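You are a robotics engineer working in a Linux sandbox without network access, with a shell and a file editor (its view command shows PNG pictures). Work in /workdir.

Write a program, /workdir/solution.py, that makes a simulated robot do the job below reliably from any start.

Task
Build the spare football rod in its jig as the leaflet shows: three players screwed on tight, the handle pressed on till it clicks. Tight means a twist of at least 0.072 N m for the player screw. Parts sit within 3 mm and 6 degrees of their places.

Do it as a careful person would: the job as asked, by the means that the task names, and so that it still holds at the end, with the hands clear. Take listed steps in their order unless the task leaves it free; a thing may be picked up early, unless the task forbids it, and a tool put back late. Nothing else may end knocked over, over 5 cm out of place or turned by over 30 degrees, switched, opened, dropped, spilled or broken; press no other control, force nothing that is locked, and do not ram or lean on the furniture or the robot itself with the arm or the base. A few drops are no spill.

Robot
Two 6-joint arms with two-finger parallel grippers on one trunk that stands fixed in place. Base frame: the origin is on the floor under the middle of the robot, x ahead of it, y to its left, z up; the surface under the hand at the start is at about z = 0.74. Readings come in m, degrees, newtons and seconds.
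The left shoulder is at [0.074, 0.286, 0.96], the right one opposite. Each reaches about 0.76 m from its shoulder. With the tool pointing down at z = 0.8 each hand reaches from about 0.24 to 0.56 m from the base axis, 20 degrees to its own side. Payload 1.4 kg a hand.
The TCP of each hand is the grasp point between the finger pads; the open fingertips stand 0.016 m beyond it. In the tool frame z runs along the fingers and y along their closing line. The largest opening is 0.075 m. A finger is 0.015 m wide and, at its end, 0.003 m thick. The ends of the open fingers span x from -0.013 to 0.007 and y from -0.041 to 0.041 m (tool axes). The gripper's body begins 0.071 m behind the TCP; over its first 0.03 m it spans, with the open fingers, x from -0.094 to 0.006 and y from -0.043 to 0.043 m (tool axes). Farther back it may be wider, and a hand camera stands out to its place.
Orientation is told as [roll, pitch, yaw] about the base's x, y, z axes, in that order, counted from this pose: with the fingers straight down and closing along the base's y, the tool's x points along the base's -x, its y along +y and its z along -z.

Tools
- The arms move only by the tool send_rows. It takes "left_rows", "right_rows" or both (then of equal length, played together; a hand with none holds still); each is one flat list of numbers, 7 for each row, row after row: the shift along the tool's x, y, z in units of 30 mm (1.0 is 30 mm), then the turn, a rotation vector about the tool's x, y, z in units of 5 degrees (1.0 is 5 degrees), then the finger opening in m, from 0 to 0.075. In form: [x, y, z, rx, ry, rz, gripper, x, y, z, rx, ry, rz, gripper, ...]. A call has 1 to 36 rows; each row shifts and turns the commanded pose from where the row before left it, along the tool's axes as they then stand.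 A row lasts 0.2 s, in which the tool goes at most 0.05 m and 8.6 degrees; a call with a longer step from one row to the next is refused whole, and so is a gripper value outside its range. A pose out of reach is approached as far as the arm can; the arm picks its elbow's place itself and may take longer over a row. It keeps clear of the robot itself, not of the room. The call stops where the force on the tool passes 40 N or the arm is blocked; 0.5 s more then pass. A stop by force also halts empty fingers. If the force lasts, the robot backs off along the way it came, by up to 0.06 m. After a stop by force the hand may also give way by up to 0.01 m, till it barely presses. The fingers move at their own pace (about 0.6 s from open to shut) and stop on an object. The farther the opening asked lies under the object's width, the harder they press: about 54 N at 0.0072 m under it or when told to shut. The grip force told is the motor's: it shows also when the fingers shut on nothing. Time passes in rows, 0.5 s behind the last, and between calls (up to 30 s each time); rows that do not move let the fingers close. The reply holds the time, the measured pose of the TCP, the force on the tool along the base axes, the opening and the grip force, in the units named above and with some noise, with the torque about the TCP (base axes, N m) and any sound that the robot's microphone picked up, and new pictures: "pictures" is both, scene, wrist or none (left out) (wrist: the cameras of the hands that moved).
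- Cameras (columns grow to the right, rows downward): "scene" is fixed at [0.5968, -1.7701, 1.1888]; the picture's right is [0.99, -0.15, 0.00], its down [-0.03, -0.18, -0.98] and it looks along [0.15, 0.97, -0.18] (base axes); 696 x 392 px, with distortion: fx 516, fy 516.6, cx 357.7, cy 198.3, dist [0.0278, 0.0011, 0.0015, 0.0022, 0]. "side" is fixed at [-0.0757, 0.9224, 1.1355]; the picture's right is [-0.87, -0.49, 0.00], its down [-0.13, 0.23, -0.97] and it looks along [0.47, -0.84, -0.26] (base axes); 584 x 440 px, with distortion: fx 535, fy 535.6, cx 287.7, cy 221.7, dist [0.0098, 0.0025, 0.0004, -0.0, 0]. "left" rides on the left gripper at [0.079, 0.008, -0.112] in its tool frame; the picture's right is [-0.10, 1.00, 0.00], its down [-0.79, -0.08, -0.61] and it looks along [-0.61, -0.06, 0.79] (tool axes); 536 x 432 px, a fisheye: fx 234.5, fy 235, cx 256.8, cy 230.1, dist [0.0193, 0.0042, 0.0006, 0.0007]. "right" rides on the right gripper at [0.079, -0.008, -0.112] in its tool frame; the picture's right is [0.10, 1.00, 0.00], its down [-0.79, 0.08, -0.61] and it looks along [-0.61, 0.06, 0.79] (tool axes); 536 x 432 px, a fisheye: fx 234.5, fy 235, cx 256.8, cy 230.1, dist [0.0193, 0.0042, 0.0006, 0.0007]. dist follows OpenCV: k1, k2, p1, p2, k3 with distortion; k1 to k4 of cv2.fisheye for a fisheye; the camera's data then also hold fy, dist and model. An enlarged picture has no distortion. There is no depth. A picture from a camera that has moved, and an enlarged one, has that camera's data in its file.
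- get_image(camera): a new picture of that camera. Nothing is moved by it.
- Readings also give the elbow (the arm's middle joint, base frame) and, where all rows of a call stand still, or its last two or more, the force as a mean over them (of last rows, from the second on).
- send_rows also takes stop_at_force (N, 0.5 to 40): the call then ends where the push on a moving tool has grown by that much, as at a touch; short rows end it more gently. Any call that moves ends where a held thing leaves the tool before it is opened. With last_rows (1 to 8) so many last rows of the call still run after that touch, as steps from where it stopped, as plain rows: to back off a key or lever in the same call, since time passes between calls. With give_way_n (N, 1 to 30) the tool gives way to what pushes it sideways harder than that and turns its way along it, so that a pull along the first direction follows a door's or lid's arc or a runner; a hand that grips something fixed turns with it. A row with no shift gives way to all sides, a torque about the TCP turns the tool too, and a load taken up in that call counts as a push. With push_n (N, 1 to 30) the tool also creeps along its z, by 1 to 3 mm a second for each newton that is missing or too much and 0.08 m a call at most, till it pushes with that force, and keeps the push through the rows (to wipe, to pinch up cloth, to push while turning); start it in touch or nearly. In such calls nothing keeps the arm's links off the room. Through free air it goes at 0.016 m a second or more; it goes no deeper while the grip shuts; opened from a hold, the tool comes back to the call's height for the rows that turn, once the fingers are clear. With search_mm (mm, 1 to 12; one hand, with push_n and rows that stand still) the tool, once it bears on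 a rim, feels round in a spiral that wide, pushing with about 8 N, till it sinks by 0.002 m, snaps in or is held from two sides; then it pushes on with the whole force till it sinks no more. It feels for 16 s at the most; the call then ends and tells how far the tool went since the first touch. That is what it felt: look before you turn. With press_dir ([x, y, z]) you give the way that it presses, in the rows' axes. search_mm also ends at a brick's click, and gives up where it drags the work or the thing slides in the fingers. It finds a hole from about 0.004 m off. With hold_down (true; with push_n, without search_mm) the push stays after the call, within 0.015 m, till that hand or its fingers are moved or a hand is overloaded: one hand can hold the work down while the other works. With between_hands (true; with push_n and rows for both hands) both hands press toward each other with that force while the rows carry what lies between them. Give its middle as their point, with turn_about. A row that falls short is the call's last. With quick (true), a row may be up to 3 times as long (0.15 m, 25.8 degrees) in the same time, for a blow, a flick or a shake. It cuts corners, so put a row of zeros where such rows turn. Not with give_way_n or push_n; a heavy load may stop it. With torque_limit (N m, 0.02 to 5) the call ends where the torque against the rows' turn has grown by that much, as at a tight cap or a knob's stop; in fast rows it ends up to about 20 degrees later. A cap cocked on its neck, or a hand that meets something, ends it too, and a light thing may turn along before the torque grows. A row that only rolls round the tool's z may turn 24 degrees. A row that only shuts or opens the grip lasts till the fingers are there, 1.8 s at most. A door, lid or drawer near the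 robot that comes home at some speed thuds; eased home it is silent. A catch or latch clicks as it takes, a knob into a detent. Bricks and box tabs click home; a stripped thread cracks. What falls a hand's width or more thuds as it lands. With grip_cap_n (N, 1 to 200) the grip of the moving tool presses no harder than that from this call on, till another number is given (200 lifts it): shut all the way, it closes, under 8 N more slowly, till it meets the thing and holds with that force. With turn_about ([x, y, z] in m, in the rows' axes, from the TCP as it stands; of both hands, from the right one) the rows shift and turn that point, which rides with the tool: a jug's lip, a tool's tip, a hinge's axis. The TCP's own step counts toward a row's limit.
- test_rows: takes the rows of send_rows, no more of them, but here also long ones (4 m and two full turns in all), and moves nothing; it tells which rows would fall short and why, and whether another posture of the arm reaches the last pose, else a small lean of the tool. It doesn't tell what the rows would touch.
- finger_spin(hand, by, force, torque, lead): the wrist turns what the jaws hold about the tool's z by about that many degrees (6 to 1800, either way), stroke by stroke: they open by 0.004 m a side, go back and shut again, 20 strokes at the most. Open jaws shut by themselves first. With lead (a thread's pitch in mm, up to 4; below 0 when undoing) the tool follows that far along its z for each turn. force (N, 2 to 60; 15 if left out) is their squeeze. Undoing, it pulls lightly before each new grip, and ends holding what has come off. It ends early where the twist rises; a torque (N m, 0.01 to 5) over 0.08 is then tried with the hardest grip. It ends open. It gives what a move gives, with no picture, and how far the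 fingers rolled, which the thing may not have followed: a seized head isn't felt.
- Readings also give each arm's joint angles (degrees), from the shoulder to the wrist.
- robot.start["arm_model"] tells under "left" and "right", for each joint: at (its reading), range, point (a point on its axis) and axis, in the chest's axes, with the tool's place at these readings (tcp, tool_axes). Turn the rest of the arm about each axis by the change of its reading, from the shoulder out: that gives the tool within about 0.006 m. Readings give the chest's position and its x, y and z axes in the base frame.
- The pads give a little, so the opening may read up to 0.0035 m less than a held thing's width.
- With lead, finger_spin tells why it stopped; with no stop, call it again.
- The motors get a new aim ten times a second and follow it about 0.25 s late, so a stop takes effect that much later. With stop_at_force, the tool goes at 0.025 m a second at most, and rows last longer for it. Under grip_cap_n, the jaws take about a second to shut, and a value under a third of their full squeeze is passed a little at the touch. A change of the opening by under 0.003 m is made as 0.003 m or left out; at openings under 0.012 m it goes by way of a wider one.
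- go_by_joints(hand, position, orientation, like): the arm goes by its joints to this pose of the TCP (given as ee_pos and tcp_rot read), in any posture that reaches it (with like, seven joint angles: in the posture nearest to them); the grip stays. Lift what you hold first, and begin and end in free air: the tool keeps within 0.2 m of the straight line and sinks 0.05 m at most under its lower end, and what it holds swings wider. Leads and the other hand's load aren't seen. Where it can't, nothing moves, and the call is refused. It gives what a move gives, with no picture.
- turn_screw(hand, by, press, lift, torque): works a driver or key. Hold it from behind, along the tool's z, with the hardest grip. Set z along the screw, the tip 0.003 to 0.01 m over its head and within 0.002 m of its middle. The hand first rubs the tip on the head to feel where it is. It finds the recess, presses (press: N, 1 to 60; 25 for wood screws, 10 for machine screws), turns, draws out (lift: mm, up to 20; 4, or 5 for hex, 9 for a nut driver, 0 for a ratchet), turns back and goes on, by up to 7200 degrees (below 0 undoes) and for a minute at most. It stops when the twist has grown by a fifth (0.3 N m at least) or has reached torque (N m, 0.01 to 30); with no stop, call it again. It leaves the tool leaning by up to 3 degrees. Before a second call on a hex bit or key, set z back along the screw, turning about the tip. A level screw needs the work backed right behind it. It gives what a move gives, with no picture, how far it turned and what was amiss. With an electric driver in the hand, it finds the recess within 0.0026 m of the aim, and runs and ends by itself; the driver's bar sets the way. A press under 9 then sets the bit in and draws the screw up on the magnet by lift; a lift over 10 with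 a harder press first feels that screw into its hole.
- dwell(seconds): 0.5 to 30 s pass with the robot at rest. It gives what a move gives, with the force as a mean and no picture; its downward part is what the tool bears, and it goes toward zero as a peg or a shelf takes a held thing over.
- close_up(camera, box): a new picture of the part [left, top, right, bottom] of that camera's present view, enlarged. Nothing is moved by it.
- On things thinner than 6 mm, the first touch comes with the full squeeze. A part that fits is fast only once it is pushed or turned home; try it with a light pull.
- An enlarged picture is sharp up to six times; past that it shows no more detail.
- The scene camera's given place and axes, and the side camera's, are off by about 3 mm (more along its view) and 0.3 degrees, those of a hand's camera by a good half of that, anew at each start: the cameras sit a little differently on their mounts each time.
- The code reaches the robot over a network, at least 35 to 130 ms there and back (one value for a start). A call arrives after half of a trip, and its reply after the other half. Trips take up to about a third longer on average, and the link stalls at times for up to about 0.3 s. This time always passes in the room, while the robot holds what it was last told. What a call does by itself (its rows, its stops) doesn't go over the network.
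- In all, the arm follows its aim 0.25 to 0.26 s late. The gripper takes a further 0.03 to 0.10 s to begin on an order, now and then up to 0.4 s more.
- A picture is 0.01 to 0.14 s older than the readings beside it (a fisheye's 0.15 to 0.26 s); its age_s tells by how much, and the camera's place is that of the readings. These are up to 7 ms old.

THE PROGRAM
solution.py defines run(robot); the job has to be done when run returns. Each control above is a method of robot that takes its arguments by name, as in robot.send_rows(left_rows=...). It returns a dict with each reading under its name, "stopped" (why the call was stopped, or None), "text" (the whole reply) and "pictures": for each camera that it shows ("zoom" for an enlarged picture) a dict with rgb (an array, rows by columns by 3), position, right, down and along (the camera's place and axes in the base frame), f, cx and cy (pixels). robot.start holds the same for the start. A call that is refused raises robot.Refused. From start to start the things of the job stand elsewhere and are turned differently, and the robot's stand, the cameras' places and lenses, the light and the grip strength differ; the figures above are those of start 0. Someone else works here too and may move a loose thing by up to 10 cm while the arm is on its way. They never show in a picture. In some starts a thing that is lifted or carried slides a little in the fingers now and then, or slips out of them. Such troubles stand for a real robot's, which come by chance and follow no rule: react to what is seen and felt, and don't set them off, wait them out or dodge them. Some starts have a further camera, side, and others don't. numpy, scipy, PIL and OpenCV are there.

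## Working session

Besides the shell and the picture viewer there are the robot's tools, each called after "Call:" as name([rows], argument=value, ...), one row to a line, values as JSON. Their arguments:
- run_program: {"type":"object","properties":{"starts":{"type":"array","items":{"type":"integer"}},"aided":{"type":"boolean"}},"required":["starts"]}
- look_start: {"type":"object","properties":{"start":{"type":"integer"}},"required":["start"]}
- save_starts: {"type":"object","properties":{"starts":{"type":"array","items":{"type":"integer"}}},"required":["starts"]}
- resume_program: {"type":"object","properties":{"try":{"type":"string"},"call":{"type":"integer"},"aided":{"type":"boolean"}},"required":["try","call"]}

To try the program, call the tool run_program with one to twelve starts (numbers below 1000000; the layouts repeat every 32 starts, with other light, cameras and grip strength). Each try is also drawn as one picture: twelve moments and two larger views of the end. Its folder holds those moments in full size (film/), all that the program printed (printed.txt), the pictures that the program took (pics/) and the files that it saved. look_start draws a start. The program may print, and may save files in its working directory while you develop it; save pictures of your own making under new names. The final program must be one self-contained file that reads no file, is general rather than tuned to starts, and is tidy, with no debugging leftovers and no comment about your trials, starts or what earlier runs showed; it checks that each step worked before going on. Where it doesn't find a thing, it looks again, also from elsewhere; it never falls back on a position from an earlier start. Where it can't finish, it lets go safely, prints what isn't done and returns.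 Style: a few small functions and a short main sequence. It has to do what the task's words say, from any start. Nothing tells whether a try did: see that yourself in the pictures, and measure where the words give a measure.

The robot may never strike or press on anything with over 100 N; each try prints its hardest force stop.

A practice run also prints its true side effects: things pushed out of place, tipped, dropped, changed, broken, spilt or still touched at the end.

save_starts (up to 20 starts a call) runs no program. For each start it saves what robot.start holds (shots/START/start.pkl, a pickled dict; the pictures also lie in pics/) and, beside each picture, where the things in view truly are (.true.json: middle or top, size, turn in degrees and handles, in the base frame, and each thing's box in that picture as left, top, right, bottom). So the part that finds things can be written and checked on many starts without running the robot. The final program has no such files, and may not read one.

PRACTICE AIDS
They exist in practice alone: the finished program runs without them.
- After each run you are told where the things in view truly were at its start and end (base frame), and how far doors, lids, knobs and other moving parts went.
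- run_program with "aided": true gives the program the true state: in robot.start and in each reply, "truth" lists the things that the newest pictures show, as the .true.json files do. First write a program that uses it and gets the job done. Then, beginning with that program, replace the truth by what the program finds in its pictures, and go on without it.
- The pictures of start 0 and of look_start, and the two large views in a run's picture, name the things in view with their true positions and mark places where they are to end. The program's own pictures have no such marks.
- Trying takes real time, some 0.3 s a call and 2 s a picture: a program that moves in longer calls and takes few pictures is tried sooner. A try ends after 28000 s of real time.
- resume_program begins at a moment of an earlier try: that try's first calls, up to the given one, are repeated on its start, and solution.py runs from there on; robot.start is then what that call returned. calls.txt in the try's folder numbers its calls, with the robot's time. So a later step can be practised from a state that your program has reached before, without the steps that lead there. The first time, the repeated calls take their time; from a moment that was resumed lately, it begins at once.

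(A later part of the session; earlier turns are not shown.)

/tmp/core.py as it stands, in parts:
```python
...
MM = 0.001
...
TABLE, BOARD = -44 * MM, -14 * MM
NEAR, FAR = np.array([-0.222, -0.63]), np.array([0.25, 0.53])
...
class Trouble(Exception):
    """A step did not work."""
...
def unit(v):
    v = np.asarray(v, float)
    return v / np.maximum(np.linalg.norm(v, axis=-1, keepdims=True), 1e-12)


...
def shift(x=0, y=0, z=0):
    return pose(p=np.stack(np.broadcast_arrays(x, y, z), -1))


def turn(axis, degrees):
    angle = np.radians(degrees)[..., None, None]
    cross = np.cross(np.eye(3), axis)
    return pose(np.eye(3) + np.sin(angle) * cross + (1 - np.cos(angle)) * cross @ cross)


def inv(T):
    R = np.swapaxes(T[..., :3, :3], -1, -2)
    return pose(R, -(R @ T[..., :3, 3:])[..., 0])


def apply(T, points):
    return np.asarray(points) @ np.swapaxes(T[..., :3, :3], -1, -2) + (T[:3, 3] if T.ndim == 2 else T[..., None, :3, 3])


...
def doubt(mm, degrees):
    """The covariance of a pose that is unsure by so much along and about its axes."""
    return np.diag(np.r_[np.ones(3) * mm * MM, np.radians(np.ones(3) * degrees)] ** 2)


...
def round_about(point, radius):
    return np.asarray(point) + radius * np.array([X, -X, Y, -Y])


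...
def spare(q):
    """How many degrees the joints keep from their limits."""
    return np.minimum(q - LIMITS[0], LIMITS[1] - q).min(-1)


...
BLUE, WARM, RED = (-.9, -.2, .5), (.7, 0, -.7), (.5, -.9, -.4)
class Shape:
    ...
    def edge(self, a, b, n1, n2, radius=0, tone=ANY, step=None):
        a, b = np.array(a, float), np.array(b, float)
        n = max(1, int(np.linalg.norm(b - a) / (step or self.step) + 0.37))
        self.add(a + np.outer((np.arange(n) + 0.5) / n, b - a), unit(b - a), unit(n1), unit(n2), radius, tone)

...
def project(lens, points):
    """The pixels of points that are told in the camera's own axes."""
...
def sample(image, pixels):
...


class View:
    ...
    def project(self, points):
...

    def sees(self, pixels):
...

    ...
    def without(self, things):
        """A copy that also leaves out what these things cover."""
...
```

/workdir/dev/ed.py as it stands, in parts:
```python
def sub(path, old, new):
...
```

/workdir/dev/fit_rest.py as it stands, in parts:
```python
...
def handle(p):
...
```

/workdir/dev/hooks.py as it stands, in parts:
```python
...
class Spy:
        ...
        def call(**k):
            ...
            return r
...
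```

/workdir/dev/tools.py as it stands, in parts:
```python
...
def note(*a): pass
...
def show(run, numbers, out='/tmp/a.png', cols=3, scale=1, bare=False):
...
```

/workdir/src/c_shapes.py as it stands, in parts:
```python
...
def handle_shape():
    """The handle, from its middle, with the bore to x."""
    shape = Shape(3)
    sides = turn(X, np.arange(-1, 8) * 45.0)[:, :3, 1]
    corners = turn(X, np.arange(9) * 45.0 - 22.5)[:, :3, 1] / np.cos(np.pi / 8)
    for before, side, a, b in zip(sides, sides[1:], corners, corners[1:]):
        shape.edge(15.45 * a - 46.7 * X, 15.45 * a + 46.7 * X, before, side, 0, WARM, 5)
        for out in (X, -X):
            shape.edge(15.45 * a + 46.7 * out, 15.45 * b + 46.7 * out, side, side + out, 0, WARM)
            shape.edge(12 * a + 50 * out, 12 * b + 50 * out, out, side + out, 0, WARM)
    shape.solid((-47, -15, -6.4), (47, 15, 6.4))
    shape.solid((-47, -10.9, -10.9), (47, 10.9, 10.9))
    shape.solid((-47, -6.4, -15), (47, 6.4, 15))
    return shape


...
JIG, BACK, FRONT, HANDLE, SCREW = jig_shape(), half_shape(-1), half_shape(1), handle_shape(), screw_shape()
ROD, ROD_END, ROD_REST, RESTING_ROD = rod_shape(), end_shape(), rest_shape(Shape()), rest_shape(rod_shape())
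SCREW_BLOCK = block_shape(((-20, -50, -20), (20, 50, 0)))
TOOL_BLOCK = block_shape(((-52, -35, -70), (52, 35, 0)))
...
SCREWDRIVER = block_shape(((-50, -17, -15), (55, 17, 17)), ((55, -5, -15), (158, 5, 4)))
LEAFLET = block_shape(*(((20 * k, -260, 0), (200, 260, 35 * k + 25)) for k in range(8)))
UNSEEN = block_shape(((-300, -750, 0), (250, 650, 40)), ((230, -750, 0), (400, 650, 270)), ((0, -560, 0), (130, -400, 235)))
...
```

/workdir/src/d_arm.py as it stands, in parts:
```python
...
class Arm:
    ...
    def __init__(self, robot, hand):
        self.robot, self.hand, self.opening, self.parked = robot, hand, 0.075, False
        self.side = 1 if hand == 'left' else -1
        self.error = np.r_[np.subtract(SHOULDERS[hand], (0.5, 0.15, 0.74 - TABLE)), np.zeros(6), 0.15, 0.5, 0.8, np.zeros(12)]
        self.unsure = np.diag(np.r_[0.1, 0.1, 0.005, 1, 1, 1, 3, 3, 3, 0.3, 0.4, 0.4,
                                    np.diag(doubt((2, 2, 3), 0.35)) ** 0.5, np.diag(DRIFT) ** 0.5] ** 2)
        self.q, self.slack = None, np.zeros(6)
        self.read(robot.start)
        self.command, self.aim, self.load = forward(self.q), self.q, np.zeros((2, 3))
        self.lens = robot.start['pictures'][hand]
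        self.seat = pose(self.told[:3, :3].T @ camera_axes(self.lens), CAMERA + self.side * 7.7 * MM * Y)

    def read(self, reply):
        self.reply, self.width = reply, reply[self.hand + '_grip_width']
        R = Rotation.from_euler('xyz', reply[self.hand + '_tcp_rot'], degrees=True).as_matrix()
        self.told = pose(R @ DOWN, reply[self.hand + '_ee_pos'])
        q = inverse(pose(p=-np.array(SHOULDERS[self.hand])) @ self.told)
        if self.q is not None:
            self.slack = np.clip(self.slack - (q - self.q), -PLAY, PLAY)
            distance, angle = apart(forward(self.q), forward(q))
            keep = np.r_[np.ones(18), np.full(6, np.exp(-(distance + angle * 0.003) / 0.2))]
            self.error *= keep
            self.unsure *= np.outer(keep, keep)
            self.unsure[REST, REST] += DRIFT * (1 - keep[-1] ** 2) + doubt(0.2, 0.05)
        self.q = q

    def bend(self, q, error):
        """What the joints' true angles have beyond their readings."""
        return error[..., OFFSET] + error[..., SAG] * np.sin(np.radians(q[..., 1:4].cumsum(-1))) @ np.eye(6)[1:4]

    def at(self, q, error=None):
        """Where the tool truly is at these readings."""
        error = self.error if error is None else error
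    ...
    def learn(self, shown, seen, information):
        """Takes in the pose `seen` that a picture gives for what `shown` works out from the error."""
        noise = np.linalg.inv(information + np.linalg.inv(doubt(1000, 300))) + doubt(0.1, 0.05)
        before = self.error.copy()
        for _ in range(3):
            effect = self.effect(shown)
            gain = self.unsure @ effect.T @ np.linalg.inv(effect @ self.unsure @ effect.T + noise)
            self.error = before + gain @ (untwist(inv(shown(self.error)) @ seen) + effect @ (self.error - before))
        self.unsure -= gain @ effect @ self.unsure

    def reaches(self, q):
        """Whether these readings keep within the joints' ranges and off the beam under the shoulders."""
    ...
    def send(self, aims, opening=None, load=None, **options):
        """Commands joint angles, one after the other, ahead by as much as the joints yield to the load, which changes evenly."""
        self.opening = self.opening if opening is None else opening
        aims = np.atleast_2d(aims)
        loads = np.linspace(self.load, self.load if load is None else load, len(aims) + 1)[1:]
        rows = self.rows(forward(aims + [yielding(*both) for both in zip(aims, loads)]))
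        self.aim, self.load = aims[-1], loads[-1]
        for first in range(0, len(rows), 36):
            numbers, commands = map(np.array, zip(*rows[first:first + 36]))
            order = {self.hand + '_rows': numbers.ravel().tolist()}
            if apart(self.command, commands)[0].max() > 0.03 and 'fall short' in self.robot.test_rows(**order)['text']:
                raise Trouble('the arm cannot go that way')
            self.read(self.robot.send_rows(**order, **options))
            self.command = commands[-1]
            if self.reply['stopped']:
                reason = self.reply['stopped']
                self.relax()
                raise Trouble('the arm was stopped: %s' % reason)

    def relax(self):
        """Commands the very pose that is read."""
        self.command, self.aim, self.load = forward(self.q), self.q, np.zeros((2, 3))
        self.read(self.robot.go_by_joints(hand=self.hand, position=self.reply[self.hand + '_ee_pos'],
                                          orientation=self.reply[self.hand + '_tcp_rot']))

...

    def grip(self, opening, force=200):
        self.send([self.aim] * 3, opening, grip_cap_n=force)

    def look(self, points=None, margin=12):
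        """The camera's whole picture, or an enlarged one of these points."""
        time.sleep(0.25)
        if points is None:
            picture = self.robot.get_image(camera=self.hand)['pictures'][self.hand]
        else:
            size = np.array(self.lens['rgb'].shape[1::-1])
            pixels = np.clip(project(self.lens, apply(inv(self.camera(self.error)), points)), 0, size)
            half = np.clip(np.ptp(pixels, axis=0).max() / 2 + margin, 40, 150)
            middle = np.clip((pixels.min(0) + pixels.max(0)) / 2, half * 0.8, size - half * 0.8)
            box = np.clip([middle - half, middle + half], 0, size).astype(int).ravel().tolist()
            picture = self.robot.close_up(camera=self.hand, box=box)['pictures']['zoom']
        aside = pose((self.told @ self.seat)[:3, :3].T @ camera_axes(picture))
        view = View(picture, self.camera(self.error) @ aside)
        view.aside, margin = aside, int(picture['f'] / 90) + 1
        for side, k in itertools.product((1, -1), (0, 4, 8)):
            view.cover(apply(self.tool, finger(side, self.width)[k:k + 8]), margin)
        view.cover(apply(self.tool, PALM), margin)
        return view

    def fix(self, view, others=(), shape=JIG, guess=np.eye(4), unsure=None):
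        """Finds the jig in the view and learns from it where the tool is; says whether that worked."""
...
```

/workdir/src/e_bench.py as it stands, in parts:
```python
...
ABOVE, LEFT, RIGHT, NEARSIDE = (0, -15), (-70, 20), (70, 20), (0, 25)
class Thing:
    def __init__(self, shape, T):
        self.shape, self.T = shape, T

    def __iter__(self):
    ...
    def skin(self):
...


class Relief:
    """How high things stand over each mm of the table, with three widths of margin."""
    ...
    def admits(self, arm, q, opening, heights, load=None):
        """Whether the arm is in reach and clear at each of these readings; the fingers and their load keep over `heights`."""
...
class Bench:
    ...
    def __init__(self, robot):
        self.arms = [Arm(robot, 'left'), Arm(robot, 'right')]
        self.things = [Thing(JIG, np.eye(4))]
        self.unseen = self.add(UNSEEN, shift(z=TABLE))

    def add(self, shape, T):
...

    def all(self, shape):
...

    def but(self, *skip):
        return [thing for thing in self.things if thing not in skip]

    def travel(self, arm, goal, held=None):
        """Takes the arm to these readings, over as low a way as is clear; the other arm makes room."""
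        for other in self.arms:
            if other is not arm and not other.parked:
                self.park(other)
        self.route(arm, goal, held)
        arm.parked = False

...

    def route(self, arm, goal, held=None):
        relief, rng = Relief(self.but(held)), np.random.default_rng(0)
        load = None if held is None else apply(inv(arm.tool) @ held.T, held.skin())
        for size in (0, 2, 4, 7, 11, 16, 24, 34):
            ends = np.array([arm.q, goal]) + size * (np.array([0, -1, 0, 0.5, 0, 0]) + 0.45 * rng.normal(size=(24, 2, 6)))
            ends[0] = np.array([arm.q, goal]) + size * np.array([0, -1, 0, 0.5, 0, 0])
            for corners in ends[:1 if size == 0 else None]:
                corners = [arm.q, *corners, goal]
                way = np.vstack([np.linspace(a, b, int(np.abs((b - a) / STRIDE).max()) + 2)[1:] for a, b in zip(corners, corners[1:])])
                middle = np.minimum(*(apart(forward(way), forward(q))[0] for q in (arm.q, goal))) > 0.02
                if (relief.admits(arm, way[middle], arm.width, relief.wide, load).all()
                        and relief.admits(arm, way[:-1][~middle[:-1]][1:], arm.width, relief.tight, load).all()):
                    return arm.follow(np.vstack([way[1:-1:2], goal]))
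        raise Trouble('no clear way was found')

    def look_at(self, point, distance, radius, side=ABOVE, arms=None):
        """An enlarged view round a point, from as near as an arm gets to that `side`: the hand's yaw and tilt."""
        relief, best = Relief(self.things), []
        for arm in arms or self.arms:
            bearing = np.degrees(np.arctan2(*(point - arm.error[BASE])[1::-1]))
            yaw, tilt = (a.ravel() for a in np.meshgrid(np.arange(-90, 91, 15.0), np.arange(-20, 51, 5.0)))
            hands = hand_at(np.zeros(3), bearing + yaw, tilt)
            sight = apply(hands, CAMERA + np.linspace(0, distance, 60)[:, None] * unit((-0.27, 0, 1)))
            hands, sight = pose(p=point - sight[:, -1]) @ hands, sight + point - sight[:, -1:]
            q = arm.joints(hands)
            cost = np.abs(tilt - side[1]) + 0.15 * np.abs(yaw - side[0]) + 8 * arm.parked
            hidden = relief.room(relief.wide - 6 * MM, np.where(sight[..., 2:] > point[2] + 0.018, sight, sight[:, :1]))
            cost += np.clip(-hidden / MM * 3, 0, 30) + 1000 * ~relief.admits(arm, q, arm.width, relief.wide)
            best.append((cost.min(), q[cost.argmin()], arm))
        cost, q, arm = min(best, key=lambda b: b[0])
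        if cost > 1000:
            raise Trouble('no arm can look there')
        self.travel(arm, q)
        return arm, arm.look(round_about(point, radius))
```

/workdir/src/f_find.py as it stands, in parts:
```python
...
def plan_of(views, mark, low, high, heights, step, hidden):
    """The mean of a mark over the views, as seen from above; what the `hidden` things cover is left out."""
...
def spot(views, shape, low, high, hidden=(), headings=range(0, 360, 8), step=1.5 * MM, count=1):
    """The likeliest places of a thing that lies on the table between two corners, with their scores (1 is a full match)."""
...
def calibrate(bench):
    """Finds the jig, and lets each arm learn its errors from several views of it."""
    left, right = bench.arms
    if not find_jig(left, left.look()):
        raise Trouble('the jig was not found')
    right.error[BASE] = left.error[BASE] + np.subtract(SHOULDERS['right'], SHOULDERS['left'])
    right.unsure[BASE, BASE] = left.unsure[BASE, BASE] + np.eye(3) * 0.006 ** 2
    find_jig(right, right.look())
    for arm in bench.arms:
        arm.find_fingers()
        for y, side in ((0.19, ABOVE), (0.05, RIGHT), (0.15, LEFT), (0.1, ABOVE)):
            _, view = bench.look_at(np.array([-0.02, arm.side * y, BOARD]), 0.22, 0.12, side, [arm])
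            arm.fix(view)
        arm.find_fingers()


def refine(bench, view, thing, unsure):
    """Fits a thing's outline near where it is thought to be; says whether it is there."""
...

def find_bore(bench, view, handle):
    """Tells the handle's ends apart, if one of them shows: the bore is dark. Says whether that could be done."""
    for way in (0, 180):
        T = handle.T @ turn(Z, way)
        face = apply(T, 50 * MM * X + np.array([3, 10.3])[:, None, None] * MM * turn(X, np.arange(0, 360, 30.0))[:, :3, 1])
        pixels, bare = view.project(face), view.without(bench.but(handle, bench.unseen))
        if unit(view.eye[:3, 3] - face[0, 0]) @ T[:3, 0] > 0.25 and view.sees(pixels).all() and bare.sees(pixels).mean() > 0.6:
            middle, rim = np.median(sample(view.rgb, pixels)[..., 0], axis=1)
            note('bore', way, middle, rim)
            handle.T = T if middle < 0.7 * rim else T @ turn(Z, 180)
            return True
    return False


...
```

View /workdir/start0/pics/000_side.png

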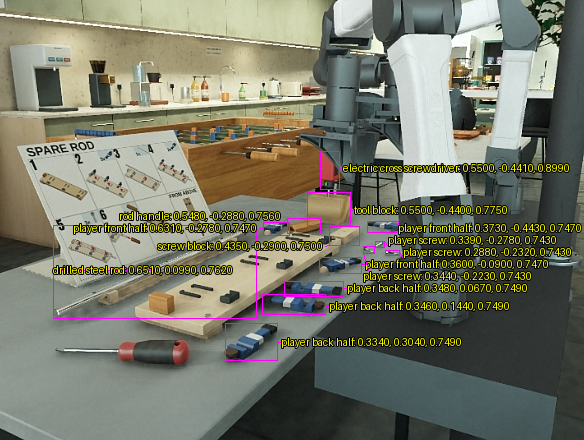

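```bash
cd /workdir; cat dev/tools.py | cut -c1-260; ls runs shots; cat runs/028*/notes.txt | cut -c1-220 | grep -v "^\[[0-9]*\] v" | head -50; cat runs/021*/notes.txt | cut -c1-200 | head -70
```

```text
import pickle, glob, sys
from PIL import Image
np.set_printoptions(precision=3, suppress=True, linewidth=200)
def draw(view, items, scale=1, text=''):
    im = cv2.resize(view.lens['rgb'], None, fx=scale, fy=scale, interpolation=cv2.INTER_CUBIC)
    im[cv2.resize(view.free, im.shape[1::-1], interpolation=cv2.INTER_NEAREST) == 0, 2] //= 2
    for it in items:
        P, uv, n, tone = outline(view, *it)
        for u, t in zip(uv, tone):
            cv2.circle(im, tuple(int(x) for x in ((u + 0.5) * scale - 0.5) * 16), 12, (255, 0, 0) if t.any() else (0, 255, 0), -1, cv2.LINE_AA, 4)
    cv2.putText(im, text, (5, 18), 0, 0.55, (255, 255, 0), 2)
    return im
def sheet(ims, out, cols=2, scale=1):
    if scale != 1: ims = [cv2.resize(i, None, fx=scale, fy=scale, interpolation=cv2.INTER_AREA) for i in ims]
    h = max(i.shape[0] for i in ims); w = max(i.shape[1] for i in ims)
    M = np.zeros((h * ((len(ims) + cols - 1) // cols), w * cols, 3), np.uint8)
    for k, i in enumerate(ims): M[k // cols * h:k // cols * h + i.shape[0], k % cols * w:k % cols * w + i.shape[1]] = i
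    Image.fromarray(M).save(out)
def mm(T):
    d = untwist(T); return np.r_[d[:3] * 1000, np.degrees(d[3:])].round(1)
COL = [(200,0,0),(0,150,0),(0,0,220),(200,140,0),(160,0,160),(0,160,160),(0,0,0)]
def plot(series, title='', size=(430, 300), xs=None):
    im = np.full((size[1], size[0], 3), 255, np.uint8)
    lo = min(np.nanmin(s) for s in series); hi = max(np.nanmax(s) for s in series) + 1e-9
    xs = xs if xs is not None else [np.arange(len(s)) for s in series]
    x0 = min(np.min(x) for x in xs); x1 = max(np.max(x) for x in xs) + 1e-9
    f = lambda x, y: np.c_[40 + (np.asarray(x) - x0) / (x1 - x0) * (size[0] - 50), size[1] - 15 - (np.asarray(y) - lo) / (hi - lo) * (size[1] - 35)].astype(np.int32)
    for v in np.linspace(lo, hi, 6):
        p = f([x0, x1], [v, v]); cv2.line(im, tuple(map(int, p[0])), tuple(map(int, p[1])), (220,) * 3); cv2.putText(im, '%.2f' % v, (0, int(p[0, 1])), 0, 0.35, (0, 0, 0))
    for k, (x, s) in enumerate(zip(xs, series)):
        cv2.polylines(im, [f(x, s)], False, COL[k % 7], 1, cv2.LINE_AA)
    cv2.putText(im, title + '  x:%.1f..%.1f' % (x0, x1), (60, 12), 0, 0.45, (0, 0, 0)); return im
def load(path):
    out = []
    for r in pickle.load(open(path, 'rb')):
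        if isinstance(r, dict) and 'lens' in r:
            v = View(r['lens'], r['eye']); v.aside = r.get('aside')
            v.free = np.unpackbits(r['free'])[:v.free.size].reshape(v.free.shape); r['view'] = v
        out.append(r)
    return out
def bundle(make, par, free, obs, rounds=4):
    """obs: [view, T, others]"""
    for it in range(rounds):
        shape = make(par); H = np.zeros((len(free),) * 2); g = np.zeros(len(free)); ss = nn = 0
        shapes = [make({**par, k: par[k] + 1e-6}) for k in free]
        for o in obs:
            o[1], share, _ = fit(o[0], shape, o[1], doubt(3, 3), o[2], rough=False)
            if share < 0.35: continue
            P, uv, n, tone = outline(o[0], shape, o[1], o[2])
            off, st = peaks(o[0], uv, n, tone, 5)
            w = st * np.exp(-0.5 * (off / (2.5 if it < rounds / 2 else 1.2)) ** 2); w /= w.sum(1, keepdims=True) + .15
            r = (w * off).sum(1) / (w.sum(1) + 1e-9); w = w.sum(1)
            Jp = np.einsum('ni,nij->nj', n, motion(o[0], o[1], P, uv))
            us = [outline(o[0], s, o[1], o[2])[1] for s in shapes]
            if any(len(u) != len(uv) for u in us): print('skip'); continue
            Js = np.stack([((u - uv) * n).sum(1) / 1e-6 for u in us], 1)
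            A = Jp.T * w @ Jp + np.eye(6); B = Jp.T * w @ Js
            H += Js.T * w @ Js - B.T @ np.linalg.solve(A, B)
            g += Js.T * w @ r - B.T @ np.linalg.solve(A, Jp.T * w @ r)
            ss += (w * r * r).sum(); nn += w.sum()
        d = np.linalg.solve(H + np.eye(len(free)) * 3, g)
        for k, v in zip(free, d): par[k] += float(np.clip(v, -1, 1))
    print('rms %.2f' % np.sqrt(ss / nn), {k: round(par[k], 2) for k in free})
def truths(L):
    """name -> list of (xy in jig frame, yaw)"""
    th = {}
    for r in L:
        for t in (r.get('truth') or []):
            if 'size' in t: th[(t['name'], tuple(t['centre']))] = t
    o = np.array([t['centre'] for t in th.values() if t['name'] == 'screw block'][0][:2]) + (.061, .33)
    out = {}
    for t in th.values(): out.setdefault(t['name'], []).append((np.array(t['centre'][:2]) - o, t['yaw']))
    return out
def note(*a): pass
SHAPES = dict(jig=JIG, back=BACK, front=FRONT, handle=HANDLE, rod=ROD, rrod=RESTING_ROD, screw=SCREW, sblock=SCREW_BLOCK, tblock=TOOL_BLOCK, driver=SCREWDRIVER, rest=ROD_REST, leaflet=LEAFLET, end=ROD_END)
def show(run, numbers, out='/tmp/a.png', cols=3, scale=1, bare=False):
    L = load(f'/workdir/runs/{run}/log.pkl'); ims = []
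    for k in numbers:
        r = L[k]; last = {}
        for tag, name, eye, T0, T, share in r['items']: last[name] = (SHAPES[name], r['eye'] @ inv(eye) @ T, share)
        ims.append(draw(r['view'], [] if bare else [x[:2] for x in last.values()], 1, 'v%d ' % k + ' '.join('%s %.2f' % (n, x[2]) for n, x in last.items())))
    sheet(ims, out, cols, scale)
class _R: pass
def offline(n):
    rb = _R(); rb.start = pickle.load(open(f'/workdir/shots/{n}/start.pkl', 'rb')); b = Bench(rb)
    things, errors = pickle.load(open(f'/workdir/dev/lay{n}.pkl', 'rb'))
    b.things = [Thing(SHAPES[k], T) for k, T in things]
    for a, e in zip(b.arms, errors): a.error = e
    return b
runs:
001_start0
003_start0
004_start1
005_start1
005_start2
006_start0
007_start0
008_start1
009_start1
010_start1
011_start1
012_start1
013_start1
013_start10
014_start10
014_start11
014_start3
014_start5
014_start7
014_start9
015_start10
016_start10
017_start10
018_start10
019_start10
020_start10
021_start10
022_start10
023_start10
024_start10
025_start10
026_start10
027_start10
028_start10
029_start10
030_start10

shots:
0
1
10
11
2
3
4
5
6
7
8
9
[797] PUSH 0 [-48.1   1.2  -1.2   0.   -0.4   0.2] [-1.1, 0.0, 0.2] [0.01, 0.01, 0.04] 0.0306 {} []
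[798] PUSH 2 [-37.2   2.5  -1.    0.3  -1.6   0.6] [-3.6, -0.6, -0.5] [-0.02, -0.03, 0.02] 0.0306 {} []
[799] PUSH 2 [-25.7   1.4  -0.2   0.1  -1.8   0.8] [-1.0, -0.9, 0.5] [-0.01, 0.0, 0.05] 0.0306 {} []
[800] PUSH 2 [-14.6   1.3  -1.    0.1  -1.9   0.7] [-4.6, -1.2, 0.6] [-0.03, -0.02, 0.05] 0.0306 {} []
[801] seen [-16.2  -0.3  -0.9   0.2  -2.    0.4] (-18.8 0.3 17.3 | 179.8 20.6 -0.7)
[802] PUSH 2 [-6.9  1.1 -0.3 -0.  -1.9  0.4] [-6.1, -3.1, 0.9] [-0.01, -0.06, 0.08] 0.0306 {} []
[803] PUSH 2 [ 1.9  1.5 -0.4  0.2 -1.8  0.2] [-4.1, -2.3, -0.3] [0.04, -0.03, 0.01] 0.0306 {} []
[804] PUSH 2 [ 2.6  1.7  0.2  0.2 -1.1  0. ] [-4.3, -3.5, 0.6] [0.05, -0.04, 0.02] 0.0306 {} []
[805] PUSH 4 [ 4.2  1.7 -0.   0.4 -1.3 -0. ] [-4.4, -4.9, 0.5] [-0.01, -0.06, -0.01] 0.0306 {} []
[806] seen [ 2.3  0.4  0.6  0.4 -1.5  0.2] (-19.0 0.2 17.5 | 179.8 20.7 -0.8)
[807] PUSH 4 [ 2.5  0.4  0.6  0.4 -1.5  0. ] [-2.1, -4.1, 1.0] [0.05, -0.03, 0.05] 0.0306 {} []
[808] PUSH 6 [ 3.8  0.3  0.7  0.3 -1.4 -0.1] [-0.1, -6.8, 0.1] [0.02, -0.01, 0.05] 0.0306 {} []
[809] PUSH 8 [ 4.7  0.3  1.   0.2 -1.4 -0.1] [-0.1, -8.6, -0.1] [0.05, 0.02, 0.01] 0.0306 {} []
[810] PUSH 10 [ 6.1  0.3  1.1  0.2 -1.6 -0.1] [2.8, -9.8, 0.0] [0.02, 0.0, 0.01] 0.0306 {} []
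[811] seen [ 6.   0.4  0.8  0.1 -1.5 -0.1] (-19.1 0.3 17.2 | 179.8 20.6 -0.7)
[812] PUSH 12 [ 6.8  0.8  0.8  0.2 -1.5 -0. ] [-0.3, -10.9, -0.2] [-0.09, -0.05, -0.04] 0.0306 {} []
[813] PUSH 14 [ 7.9  0.7  0.8  0.2 -1.7 -0. ] [-1.3, -13.2, 1.2] [-0.06, -0.08, -0.03] 0.0306 {} []
[814] PUSH 16 [ 9.2  0.5  0.7  0.1 -1.8  0.1] [3.1, -14.7, 0.5] [-0.08, 0.01, -0.02] 0.0306 {} []
[815] PUSH 18 [10.9  0.2  0.5  0.1 -2.   0.2] [0.4, -17.2, 0.5] [-0.12, -0.03, 0.11] 0.0306 {'heard': 'snap'} ['heard: snap']
[816] seen [10.8  0.1  0.7  0.  -2.   0.2] (-19.2 0.1 17.3 | 179.7 20.6 -0.8)
[817] PUSH 18 [10.7 -0.   0.9  0.1 -1.9  0.3] [-0.1, -17.2, 0.7] [-0.1, -0.05, 0.1] 0.0306 {} []
[818] PUSH 20 [12.   0.2  1.1  0.  -2.   0.4] [-2.4, -19.6, 0.3] [-0.05, -0.09, 0.13] 0.0306 {} []
[819] PUSH 22 [13.1  0.   1.2  0.1 -2.1  0.4] [-0.8, -21.4, -1.6] [-0.08, -0.08, 0.14] 0.0306 {} []
[242] v0 fix jig 0.81 (1.8 -1.1 -4.8 | -0.3 -0.2 0.0) moved [ 1.8 -1.1 -4.8 -0.3 -0.2  0. ]
[242] v0 refine rrod 0.73 (129.8 11.4 -24.8 | -0.0 -0.4 90.8) moved [-6.8 -9.2 -2.8 -0.  -0.4 -0.2]
[248] v1 refine rrod 0.79 (126.6 10.3 -25.2 | -0.3 0.1 90.8) moved [-1.   3.3 -0.4 -0.3  0.5 -0. ]
[253] v2 refine rrod 0.81 (126.4 10.7 -25.9 | -0.4 0.0 90.6) moved [ 0.4  0.2 -0.7 -0.1 -0.1 -0.1]
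[258] grip off [0.  0.4 0.6 0.2 0.1 0. ] q [-24.  70.  50.  21.  -5.  69.]
[266] v3 refine rod 0.67 (0.6 -3.4 38.1 | -0.0 1.1 89.7) moved [-0.3  0.  -0.5 -0.1  1.5 -0.4]
[266] v3 fix jig 0.99 (1.1 -0.7 0.2 | -0.3 -0.0 -0.1) moved [ 1.1 -0.7  0.2 -0.3 -0.  -0.1]
[266] seen [ 1.2  0.4 37.9  0.   0.8 -0.2]
[268] peck 0 [ 0.2  0.1 21.9 -0.2 -0.2  0. ] miss [0.2 0.1 4.7]
[269] v4 refine rod 0.85 (-0.2 -4.1 22.1 | -0.4 0.2 89.9) moved [-0.3  0.1  0.2 -0.1  0.4 -0.2]
[269] v4 fix jig 0.99 (-0.5 -0.3 -1.6 | -0.2 0.4 0.1) moved [-0.5 -0.3 -1.6 -0.2  0.4  0.1]
[269] seen [ 0.  -0.3 23.4 -0.5 -0.  -0.3]
[271] peck 1 [ 0.  -0.6 13.6 -0.3 -0.6 -0.1] miss [ 0.2 -0.2  5.6]
[272] v5 refine rod 0.77 (0.6 -3.9 13.1 | -0.3 -5.2 91.2) moved [ 0.   0.  -0.5  0.1 -4.6  1.3]
[272] v5 fix jig 1.00 (0.2 -0.8 -0.3 | -0.0 0.1 -0.1) moved [ 0.2 -0.8 -0.3 -0.   0.1 -0.1]
[272] seen [ 0.6 -0.3 13.2 -0.3 -5.2  1.3]
[274] peck 2 [ 1.3  0.7 11.   0.3 -0.  -0.2] miss [0.6 0.2 5.2]
[275] v6 refine rod 0.84 (-0.8 -3.0 11.1 | 0.2 1.2 90.8) moved [-0.3  0.1  0.1 -0.1  1.2  1. ]
[275] v6 fix jig 1.00 (-0.0 -1.0 -0.3 | -0.1 0.1 -0.2) moved [-0.  -1.  -0.3 -0.1  0.1 -0.2]
[275] seen [ 1.7  0.8 11.3  0.1  1.1  0.9]
[276] peck 3 [ 1.1 -0.9  0.1  0.5  0.5  0.1] miss [ 1.  -0.1  5.5]
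[278] push (0, 0, -2) [ 1.5  0.6 -2.5  0.6  0.5  0.3] [-0.9, 0.5, 4.1] [-0.15 -0.16 -0.09  0.05  0.57  0.62]
[279] v7 refine rod 0.77 (-0.5 -3.0 -1.9 | 0.6 -3.1 90.7) moved [-0.5 -0.   0.6 -0.  -3.6  0.4]
[279] v7 fix jig 1.00 (-0.2 -0.7 -1.3 | -0.1 0.2 -0.1) moved [-0.2 -0.7 -1.3 -0.1  0.2 -0.1]
[279] seen [ 1.4  0.3 -0.9  0.5 -3.2  0.8]
[280] push (0, 4, -1) [ 5.5 -0.9 -2.3 -0.5 -1.2  0.7] [2.4, -5.8, 1.2] [ 0.04 -0.47  0.07  0.25 -1.56 -0.27]
[281] v8 refine rod 0.87 (0.7 -0.3 -2.0 | -0.5 1.0 89.6) moved [-1.8  0.2  0.3  0.   2.2 -1. ]
[281] v8 fix jig 1.00 (-0.4 1.3 -0.4 | 0.0 0.3 0.4) moved [-0.4  1.3 -0.4  0.   0.3  0.4]
[281] seen [ 2.8 -1.2 -1.5 -0.6  1.  -0.6]
[283] push (0, 10, -1) [ 6.  -0.9 -3.  -0.4  0.7 -0.2] [-0.6, -8.4, 2.2] [-0.42 -0.2  -0.84  1.73  0.58 -0.36]
[284] v9 refine rod 0.85 (1.0 1.7 -3.3 | -0.3 0.1 90.1) moved [-0.3 -0.  -0.3  0.1 -0.6  0.3]
[284] v9 fix jig 0.99 (-0.1 3.5 -1.5 | 0.3 0.3 0.5) moved [-0.1  3.5 -1.5  0.3  0.3  0.5]
[284] seen [ 3.6 -1.3 -2.  -0.4  0.2 -0.1]
[286] push (0, 2, -1) [ 1.9 -2.2 -0.6 -0.7  0.7 -0.3] [-0.6, -1.4, 0.8] [ 0.11 -0.21 -0.32  1.5   0.38 -0.34]
[287] v10 refine rod 0.86 (2.3 -2.1 -0.5 | -0.6 0.4 90.3) moved [ 0.  -0.   0.   0.1 -0.3  0.7]
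[287] v10 fix jig 0.99 (1.2 -0.1 1.1 | -0.1 0.1 0.2) moved [ 1.2 -0.1  1.1 -0.1  0.1  0.2]
[287] seen [ 2.2 -1.4 -1.4 -0.6  0.4  0.2]
[294] v11 fix jig 0.87 (-1.8 -1.8 -2.3 | -0.3 0.3 -0.3) moved [-1.8 -1.8 -2.3 -0.3  0.3 -0.3]
[294] v11 refine rod 1.00 (0.0 0.0 0.0 | 0.0 0.0 90.0) moved [0. 0. 0. 0. 0. 0.]
[297] v12 fix jig 0.97 (-1.0 2.4 -3.3 | 0.5 0.3 -0.2) moved [-1.   2.4 -3.3  0.5  0.3 -0.2]
[297] v12 refine rod 1.00 (0.0 0.0 0.0 | 0.0 0.0 90.0) moved [0. 0. 0. 0. 0. 0.]
[300] v13 fix jig 0.97 (-0.6 -1.7 -3.0 | -0.1 0.1 0.5) moved [-0.6 -1.7 -3.  -0.1  0.1  0.5]
[300] v13 refine rod 1.00 (0.0 0.0 0.0 | 0.0 0.0 90.0) moved [0. 0. 0. 0. 0. 0.]
[303] v14 refine rod 1.00 (0.0 0.0 0.0 | 0.0 0.0 90.0) moved [0. 0. 0. 0. 0. 0.]
[308] v15 fix jig 0.85 (3.9 0.7 -3.7 | -0.1 0.1 0.2) moved [ 3.9  0.7 -3.7 -0.1  0.1  0.2]
[308] v15 refine rod 1.00 (0.0 0.0 0.0 | 0.0 0.0 90.0) moved [0. 0. 0. 0. 0. 0.]
[311] v16 fix jig 0.98 (-0.2 2.5 -0.0 | 0.6 0.3 -0.1) moved [-0.2  2.5 -0.   0.6  0.3 -0.1]
[311] v16 refine rod 1.00 (0.0 0.0 0.0 | 0.0 0.0 90.0) moved [0. 0. 0. 0. 0. 0.]
[316] v17 fix jig 0.88 (0.5 0.5 -2.2 | -0.1 0.3 0.1) moved [ 0.5  0.5 -2.2 -0.1  0.3  0.1]
[316] v17 refine rod 1.00 (0.0 0.0 0.0 | 0.0 0.0 90.0) moved [0. 0. 0. 0. 0. 0.]
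[319] v18 fix jig 1.00 (-0.7 2.8 -6.7 | 1.0 0.2 -0.2) moved [-0.7  2.8 -6.7  1.   0.2 -0.2]
[319] v18 refine rod 1.00 (0.0 0.0 0.0 | 0.0 0.0 90.0) moved [0. 0. 0. 0. 0. 0.]
```

```bash
cd /workdir; cp -r src /workdir/dev/src_v1; cat runs/023*/notes.txt | cut -c1-200 | tail -32; cat runs/025*/notes.txt | cut -c1-260 | head -20
```

```text
[474] v0 near screw 0.87 (-44.0 -410.0 -39.2 | 0.0 4.3 168.0) moved [-0.4  2.  -0.   0.   0.   0. ]
[474] PLAN right screw (-44.0 -410.0 -39.2 | 0.0 4.3 168.0) grip (14.6 0.0 12.3 | -4.3 0.0 90.0) 0.047 to (-117.0 -380.0 -39.2 | 0.0 4.3 -60.0) False
[478] v1 near screw 0.88 (-45.0 -411.5 -39.2 | 0.0 4.3 164.0) moved [ 0.7  1.7  0.1  0.3  0.  -4. ]
[480] v2 near screw 0.86 (-44.5 -411.5 -39.2 | 0.0 4.3 164.0) moved [-0.5 -0.1 -0.   0.   0.   0. ]
[483] grip off [0.2 0.9 3.1 0.1 0.4 0. ] q [-9. 44. 97. 34.  2. 97.]
[496] v3 near screw 0.83 (-118.0 -381.0 -39.2 | 0.0 4.4 -56.0) moved [ 0.4 -1.4  0.  -0.3  0.   4. ]
[496] PLAN right screw (-118.0 -381.0 -39.2 | 0.0 4.4 -56.0) grip (-1.7 0.0 11.7 | 0.0 39.3 180.0) 0.021 to (0.0 -190.0 33.0 | -135.0 90.0 0.0) True
[500] v4 near screw 0.87 (-117.5 -377.5 -39.2 | -0.0 4.4 -52.0) moved [-2.6  2.4 -0.2 -0.3  0.   4. ]
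[502] v5 near screw 0.94 (-115.5 -376.5 -39.2 | 0.0 4.4 -56.0) moved [ 0.4  2.2  0.   0.3  0.  -4. ]
[505] grip off [-1.6 -0.6  0.4 -0.2  0.7 -0.1] q [  24.   38.  130.    1.  -34. -102.]
[508] width 0.0075 (-5.3 0.0 10.5 | 180.0 -40.1 -0.0)
[511] v6 refine screw 0.88 (-0.0 -189.2 57.4 | -119.1 85.3 15.9) moved [ 1.8 -0.  -0.7 -0.   2.4 -4. ]
[511] v6 fix jig 0.95 (-1.7 -1.4 -0.9 | 0.0 0.4 -0.1) moved [-1.7 -1.4 -0.9  0.   0.4 -0.1]
[511] v6 refine front 0.81 (0.5 -189.6 -0.0 | -0.0 -0.0 0.1) moved [ 0.5  0.4 -0.  -0.  -0.   0.1]
[511] tip [ 3.7  2.3 13.5] [ 36.5 -27.2   0. ] hold (-4.4 0.0 12.2 | 176.4 -42.3 5.5)
[512] peck 0 [-0.2  0.8  3.8] miss [-0.1  0.5  0.5]
[513] v7 refine screw 0.94 (-2.0 -189.7 48.5 | -121.3 84.8 13.8) moved [ 0.1 -0.  -0.2 -0.   0.5 -0.2]
[513] v7 fix jig 0.98 (0.6 0.1 0.8 | 0.3 0.0 -0.1) moved [ 0.6  0.1  0.8  0.3  0.  -0.1]
[513] v7 refine front 0.80 (0.8 -189.7 0.0 | 0.0 -0.1 0.2) moved [ 0.8  0.3  0.   0.  -0.1  0.2]
[513] tip [-0.2  0.6  3.6] [ 8.4 -7.   0. ] hold (-4.5 0.1 12.4 | 176.2 -42.9 5.7)
[514] peck 1 [-1.   0.5 -6. ] miss [-0.5  0.7  0.3]
[515] v8 refine front 1.00 (0.0 -190.0 0.0 | 0.0 0.0 0.0) moved [0. 0. 0. 0. 0. 0.]
[516] deep [ -1.1   0.3 -10.6   0.2   0.1   0.2]
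[517] v9 refine front 1.00 (0.0 -190.0 0.0 | 0.0 0.0 0.0) moved [0. 0. 0. 0. 0. 0.]
[519] v10 refine front 1.00 (0.0 -190.0 0.0 | 0.0 0.0 0.0) moved [0. 0. 0. 0. 0. 0.]
[523] v11 refine front 1.00 (0.0 -190.0 0.0 | 0.0 0.0 0.0) moved [0. 0. 0. 0. 0. 0.]
[725] v0 fix jig 0.94 (-0.8 -1.0 0.4 | 0.1 0.1 0.1) moved [-0.8 -1.   0.4  0.1  0.1  0.1]
[725] v0 refine front 0.82 (0.3 -189.7 -0.3 | -0.3 0.1 -0.4) moved [ 0.3  0.3 -0.3 -0.3  0.1 -0.4]
[725] v0 refine screw 0.91 (0.6 -189.8 18.1 | -96.0 89.5 -96.4) moved [-0.   0.2  0.6  0.4  0.1 -0.5]
[730] STROKE 0.02 0.02 None w 0.0204 0.1 F [-8.5, -4.6, -0.6] T [0.02, 0.05, 0.01] [0.05, -0.04, 0.03] lag [ 0.23  0.59 -0.31  0.12 -0.36  0.5 ] [ 1.3 -0.4  0.5  0.1  0.2 -0.2]
[733] v1 fix jig 0.99 (-1.5 0.2 -1.0 | 0.2 0.3 -0.1) moved [-1.5  0.2 -1.   0.2  0.3 -0.1]
[733] v1 refine front 0.83 (0.2 -189.6 -0.6 | -0.2 0.1 -0.4) moved [ 0.2  0.4 -0.6 -0.2  0.1 -0.4]
[733] v1 refine screw 0.94 (0.5 -189.8 17.8 | -90.9 89.6 -91.3) moved [ 0.6  0.2  0.5  0.4  0.  -0.4]
[742] STROKE 0.04 0.02 None w 0.0204 0.1 F [-5.3, -3.1, -0.3] T [-0.05, 0.08, 0.01] [0.04, -0.02, 0.05] lag [ 0.15  0.87 -0.61  0.47 -0.23  0.42] [ 0.8  1.   0.2 -0.1 -0.1 -0. ]
[745] v2 fix jig 0.94 (-1.1 -0.1 -0.8 | 0.2 0.2 -0.1) moved [-1.1 -0.1 -0.8  0.2  0.2 -0.1]
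[745] v2 refine front 0.82 (0.2 -189.7 -0.5 | -0.3 0.1 -0.5) moved [ 0.2  0.3 -0.5 -0.3  0.1 -0.5]
[745] v2 refine screw 0.91 (0.4 -189.8 18.0 | -86.0 89.5 -86.5) moved [ 0.5  0.2  0.4  0.5 -0.  -0.5]
[755] STROKE 0.04 0 the arm was stopped: stopped in row 3 (right hand): the torque grew by the amount asked; the commanded pose is now the measured one w 0.0075 59.3 F [2.3, 0.5, -0.1] T [-0.07, -0.07, -0.02] [-0.06, 0.02, -0.02] lag [ 0.05 -0.06  0.17 -0.1   
[758] v3 fix jig 0.93 (-0.2 -1.4 -0.1 | 0.0 -0.0 0.2) moved [-0.2 -1.4 -0.1  0.  -0.   0.2]
[758] v3 refine front 0.81 (-0.2 -189.6 -0.4 | -0.3 0.0 0.1) moved [-0.2  0.4 -0.4 -0.3  0.   0.1]
[758] v3 refine screw 0.89 (0.1 -189.6 18.1 | -82.9 89.5 -82.8) moved [ 0.4  0.4  0.1 -0.1 -0.1 -0.5]
[762] STROKE 0.06 0 the arm was stopped: stopped in row 7 (right hand): the torque grew by the amount asked; the commanded pose is now the measured one w 0.0075 58.6 F [-1.7, -0.4, -0.8] T [-0.08, 0.01, 0.0] [0.02, -0.03, 0.02] lag [ 0.01  0.01 -0.02  0.01 -0.
[765] v4 fix jig 0.99 (-0.4 0.4 -0.2 | 0.1 0.2 -0.2) moved [-0.4  0.4 -0.2  0.1  0.2 -0.2]
[765] v4 refine front 0.82 (-0.6 -189.8 -0.5 | -0.3 0.1 -0.5) moved [-0.6  0.2 -0.5 -0.3  0.1 -0.5]
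[765] v4 refine screw 0.89 (-0.3 -189.9 18.0 | -86.6 89.5 -87.1) moved [ 0.5  0.1 -0.3  0.5 -0.  -0.5]
[769] STROKE 0.08 0 the arm was stopped: stopped in row 8 (right hand): the torque grew by the amount asked; the commanded pose is now the measured one w 0.0075 58.9 F [1.0, 1.1, 0.7] T [-0.04, -0.01, -0.06] [-0.01, 0.1, 0.01] lag [ 0.04  0.11 -0.21  0.21 -0. 
```

```bash
cd /workdir; cat > /tmp/p1.py <<'EOF'
exec(open('/workdir/dev/ed.py').read())
p='src/c_shapes.py'
sub(p,"""        shape.edge(15.45 * a - 46.7 * X, 15.45 * a + 46.7 * X, before, side, 0, WARM, 5)
        for out in (X, -X):
            shape.edge(15.45 * a + 46.7 * out, 15.45 * b + 46.7 * out, side, side + out, 0, WARM)
            shape.edge(12 * a + 50 * out, 12 * b + 50 * out, out, side + out, 0, WARM)
""","""        shape.edge(15.6 * a - 45.9 * X, 15.6 * a + 48.1 * X, before, side, 0, WARM, 5)
        for out, length, radius in ((X, 48.1, 14.2), (-X, 45.9, 12)):
            shape.edge(15.6 * a + length * out, 15.6 * b + length * out, side, side + out, 0, WARM)
            shape.edge(radius * a + 50 * out, radius * b + 50 * out, out, side + out, 0, WARM)
""")
p='src/d_arm.py'
sub(p,"""        self.side = 1 if hand == 'left' else -1
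""","""        self.side, self.heard = 1 if hand == 'left' else -1, ''
        self.held, self.hold, self.wide = None, np.eye(4), 0.075
""")
sub(p,"""    def read(self, reply):
""","""    def call(self, control, **arguments):
        try:
            reply = getattr(self.robot, control)(**arguments)
        except self.robot.Refused as refusal:
            raise Trouble('the robot refused: %s' % refusal)
        self.heard += str(reply.get('heard') or '')
        return reply

    def read(self, reply):
""")
sub(p,"""        self.q = q

""","""        self.q = q
        self.carry()

    def carry(self):
        if self.held:
            self.held.T = self.tool @ self.hold

""")
sub(p,"""        self.unsure -= gain @ effect @ self.unsure
""","""        self.unsure -= gain @ effect @ self.unsure
        self.carry()
""")
sub(p,"self.robot.test_rows(**order)['text']","self.call('test_rows', **order)['text']")
sub(p,"self.read(self.robot.send_rows(**order, **options))","self.read(self.call('send_rows', **order, **options))")
sub(p,"""        self.read(self.robot.go_by_joints(hand=self.hand, position=self.reply[self.hand + '_ee_pos'],
                                          orientation=self.reply[self.hand + '_tcp_rot']))""",
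"""        self.read(self.call('go_by_joints', hand=self.hand, position=self.reply[self.hand + '_ee_pos'],
                            orientation=self.reply[self.hand + '_tcp_rot']))""")
sub(p,"""    def grip(self, opening, force=200):
        self.send([self.aim] * 3, opening, grip_cap_n=force)
""","""    def grip(self, opening):
        self.send([self.aim] * 3, opening)
""")
sub(p,"self.robot.get_image(camera=self.hand)","self.call('get_image', camera=self.hand)")
sub(p,"self.robot.close_up(camera=self.hand, box=box)","self.call('close_up', camera=self.hand, box=box)")
sub(p,"""                raise Trouble('the arm was stopped: %s' % reason)
""","""                raise Trouble('the arm was stopped: %s' % reason)
            if self.held and self.width < 2 * MM:
                raise Trouble('it slipped out of the hand')
""")

p='src/e_bench.py'
sub(p,"""        self.shape, self.T = shape, T
""","""        self.shape, self.T, self.placed, self.troubles = shape, T, False, 0
""")
sub(p,"""        self.things = [Thing(JIG, np.eye(4))]
        self.unseen = self.add(UNSEEN, shift(z=TABLE))
""","""        self.things = []
        self.jig, self.unseen = self.add(JIG, np.eye(4)), self.add(UNSEEN, shift(z=TABLE))
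""")
sub(p,"""    def but(self, *skip):
""","""    def loose(self, shape):
        return [thing for thing in self.all(shape) if not thing.placed]

    def lacks(self, shape):
        return len(self.all(shape)) < (3 if shape in (BACK, FRONT, SCREW) else 1)

    def but(self, *skip):
""")
sub(p,"def travel(self, arm, goal, held=None):","def travel(self, arm, goal):")
sub(p,"self.route(arm, goal, held)","self.route(arm, goal)")
sub(p,"""    def route(self, arm, goal, held=None):
        relief, rng = Relief(self.but(held)), np.random.default_rng(0)
        load = None if held is None else apply(inv(arm.tool) @ held.T, held.skin())
""","""    def route(self, arm, goal):
        relief, rng = Relief(self.but(arm.held)), np.random.default_rng(0)
        load = apply(arm.hold, arm.held.skin()) if arm.held else None
""")
sub(p,"""    def look_at(self, point, distance, radius, side=ABOVE, arms=None):
""","""    def fix(self, arm, view):
        return arm.fix(view, self.but(self.jig, self.unseen))

    def look_at(self, point, distance, radius, side=ABOVE, arms=None):
""")
sub(p,"1000 * ~relief.admits(arm, q, arm.width, relief.wide)","1000 * ~(relief.admits(arm, q, arm.width, relief.wide) & (spare(q) > 4))")
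sub(p,"""        return arm, arm.look(round_about(point, radius))
""","""        view = arm.look(round_about(point, radius))
        self.fix(arm, view)
        return view
""")

p='src/f_find.py'
sub(p,"""            _, view = bench.look_at(np.array([-0.02, arm.side * y, BOARD]), 0.22, 0.12, side, [arm])
            arm.fix(view)
""","""            bench.look_at(np.array([-0.02, arm.side * y, BOARD]), 0.22, 0.12, side, [arm])
""")
s=open(p).read()
s=s[:s.index('def find_bore')]+'''def shows_bore(bench, view, handle, T):
    """Whether the end that a handle at T turns to x has the bore, which is shaded unevenly; None if that end does not show."""
    face = apply(T, 50 * MM * X + np.arange(1, 10)[:, None, None] * MM * turn(X, np.arange(0, 360, 10.0))[:, :3, 1])
    pixels = view.project(face)
    if unit(view.eye[:3, 3] - face[0, 0]) @ T[:3, 0] > 0.3 and view.without(bench.but(handle, bench.unseen)).sees(pixels).all():
        light = np.log(sample(cv2.GaussianBlur(view.rgb, (0, 0), 1), pixels).mean(-1) + 12)
        note('bore', np.ptp(np.percentile(light, (8, 92))))
        return bool(np.ptp(np.percentile(light, (8, 92))) > 0.3)


def find_bore(bench, handle):
    """Looks at an end of the handle to learn which way round it lies."""
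    for side, way in itertools.product((ABOVE, LEFT, RIGHT, NEARSIDE), (0, 180)):
        view = bench.look_at(apply(handle.T @ turn(Z, way), 0.09 * X), 0.17, 0.07, side)
        if refine(bench, view, handle, doubt((3, 3, 1.5), (10, 1, 3))):
            bore = shows_bore(bench, view, handle, handle.T @ turn(Z, way))
            if bore is not None:
                handle.T = handle.T @ turn(Z, way + 180 * (not bore))
                return
    raise Trouble("the handle's ends cannot be seen")


def find_near(bench, view, thing, radius):
    """Seeks a thing on the table within the radius of where it was; says whether it is there."""
    middle, small = thing.T[:2, 3], thing.shape is SCREW
    low, high = np.maximum(middle - radius, NEAR - 0.01), np.minimum(middle + radius, FAR)
    (score, T), = spot([view], thing.shape, low, high, bench.but(thing, bench.unseen), range(0, 360, 4 if small else 8), (0.5 if small else 1.5) * MM)
    note('near', view, thing, T, score)
    if score < 0.55:
        return False
    turned = thing.shape is HANDLE and T[:3, 0] @ thing.T[:3, 0] < 0
    thing.T = T @ turn(Z, 180 * turned)
    return small or refine(bench, view, thing, doubt((3, 3, 1.5), (10 if thing.shape is HANDLE else 1, 1, 5)))


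def is_front(views, T):
    """Whether the half at T is a front: its head and its stripe are light, while a back's head is brown."""
    light = []
    for x in (26, -16):
        middle = apply(T, x * MM * X)[:2]
        light.append(plan_of(views, 'light', middle - 2 * MM, middle + 3 * MM, (12,), MM, ())[0].mean())
    return sum(light) > 0.9


def survey(bench, side):
    """Looks the table over from one side and adds what it shows beyond the things that are known."""
    tiles = ((-.16, -.55), (.02, -.58), (.06, -.45), (-.16, -.35), (-.02, -.33), (.15, -.35), (.15, -.15), (-.16, -.15),
             (-.16, .05), (.15, .05), (.15, .25), (-.16, .25), (-.16, .42), (.06, .42))
    views = [bench.look_at(np.array([x, y, TABLE]), 0.3, 0.125, side) for x, y in tiles]
    bench.things = bench.but(bench.unseen)
    for score, T in spot(views, BACK, NEAR, FAR, bench.things, count=6):
        shape, T = (FRONT, T @ shift(z=-14 * MM)) if is_front(views, T) else (BACK, T)
        if score > 0.45 and bench.lacks(shape):
            bench.add(shape, T)
    for shape in filter(bench.lacks, (HANDLE, SCREWDRIVER, TOOL_BLOCK, SCREW_BLOCK)):
        (score, T), = spot(views, shape, NEAR, FAR, bench.things)
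        if score > 0.5:
            bench.add(shape, T)
    if bench.lacks(LEAFLET):
        (_, T), = spot(views, RESTING_ROD, np.array([0.05, -0.15]), np.array([0.25, 0.25]), bench.things, np.arange(75, 105, 0.5))
        bench.add(RESTING_ROD, T)
        (_, T), = spot(views, LEAFLET, np.array([T[0, 3] + 0.03, 0]), np.array([0.3, 0.06]), bench.things, range(-16, 17))
        bench.add(LEAFLET, T)
    for score, T in spot(views, SCREW, NEAR, FAR, bench.things, step=MM, count=7):
        if bench.lacks(SCREW):
            screw = bench.add(SCREW, T)
            if not find_near(bench, bench.look_at(apply(T, 15 * MM * X), 0.2, 0.055), screw, 0.015):
                bench.things.remove(screw)
'''
open(p,'w').write(s)
EOF
python3 /tmp/p1.py && echo ok; cat dev/ed.py
```

```text
ok
def sub(path, old, new):
    s=open(path).read(); assert s.count(old)==1,(path,old,s.count(old)); open(path,'w').write(s.replace(old,new))
def between_(path, a, b, new):
    s=open(path).read(); i=s.index(a); j=s.index(b,i); open(path,'w').write(s[:i]+new+s[j:])
```

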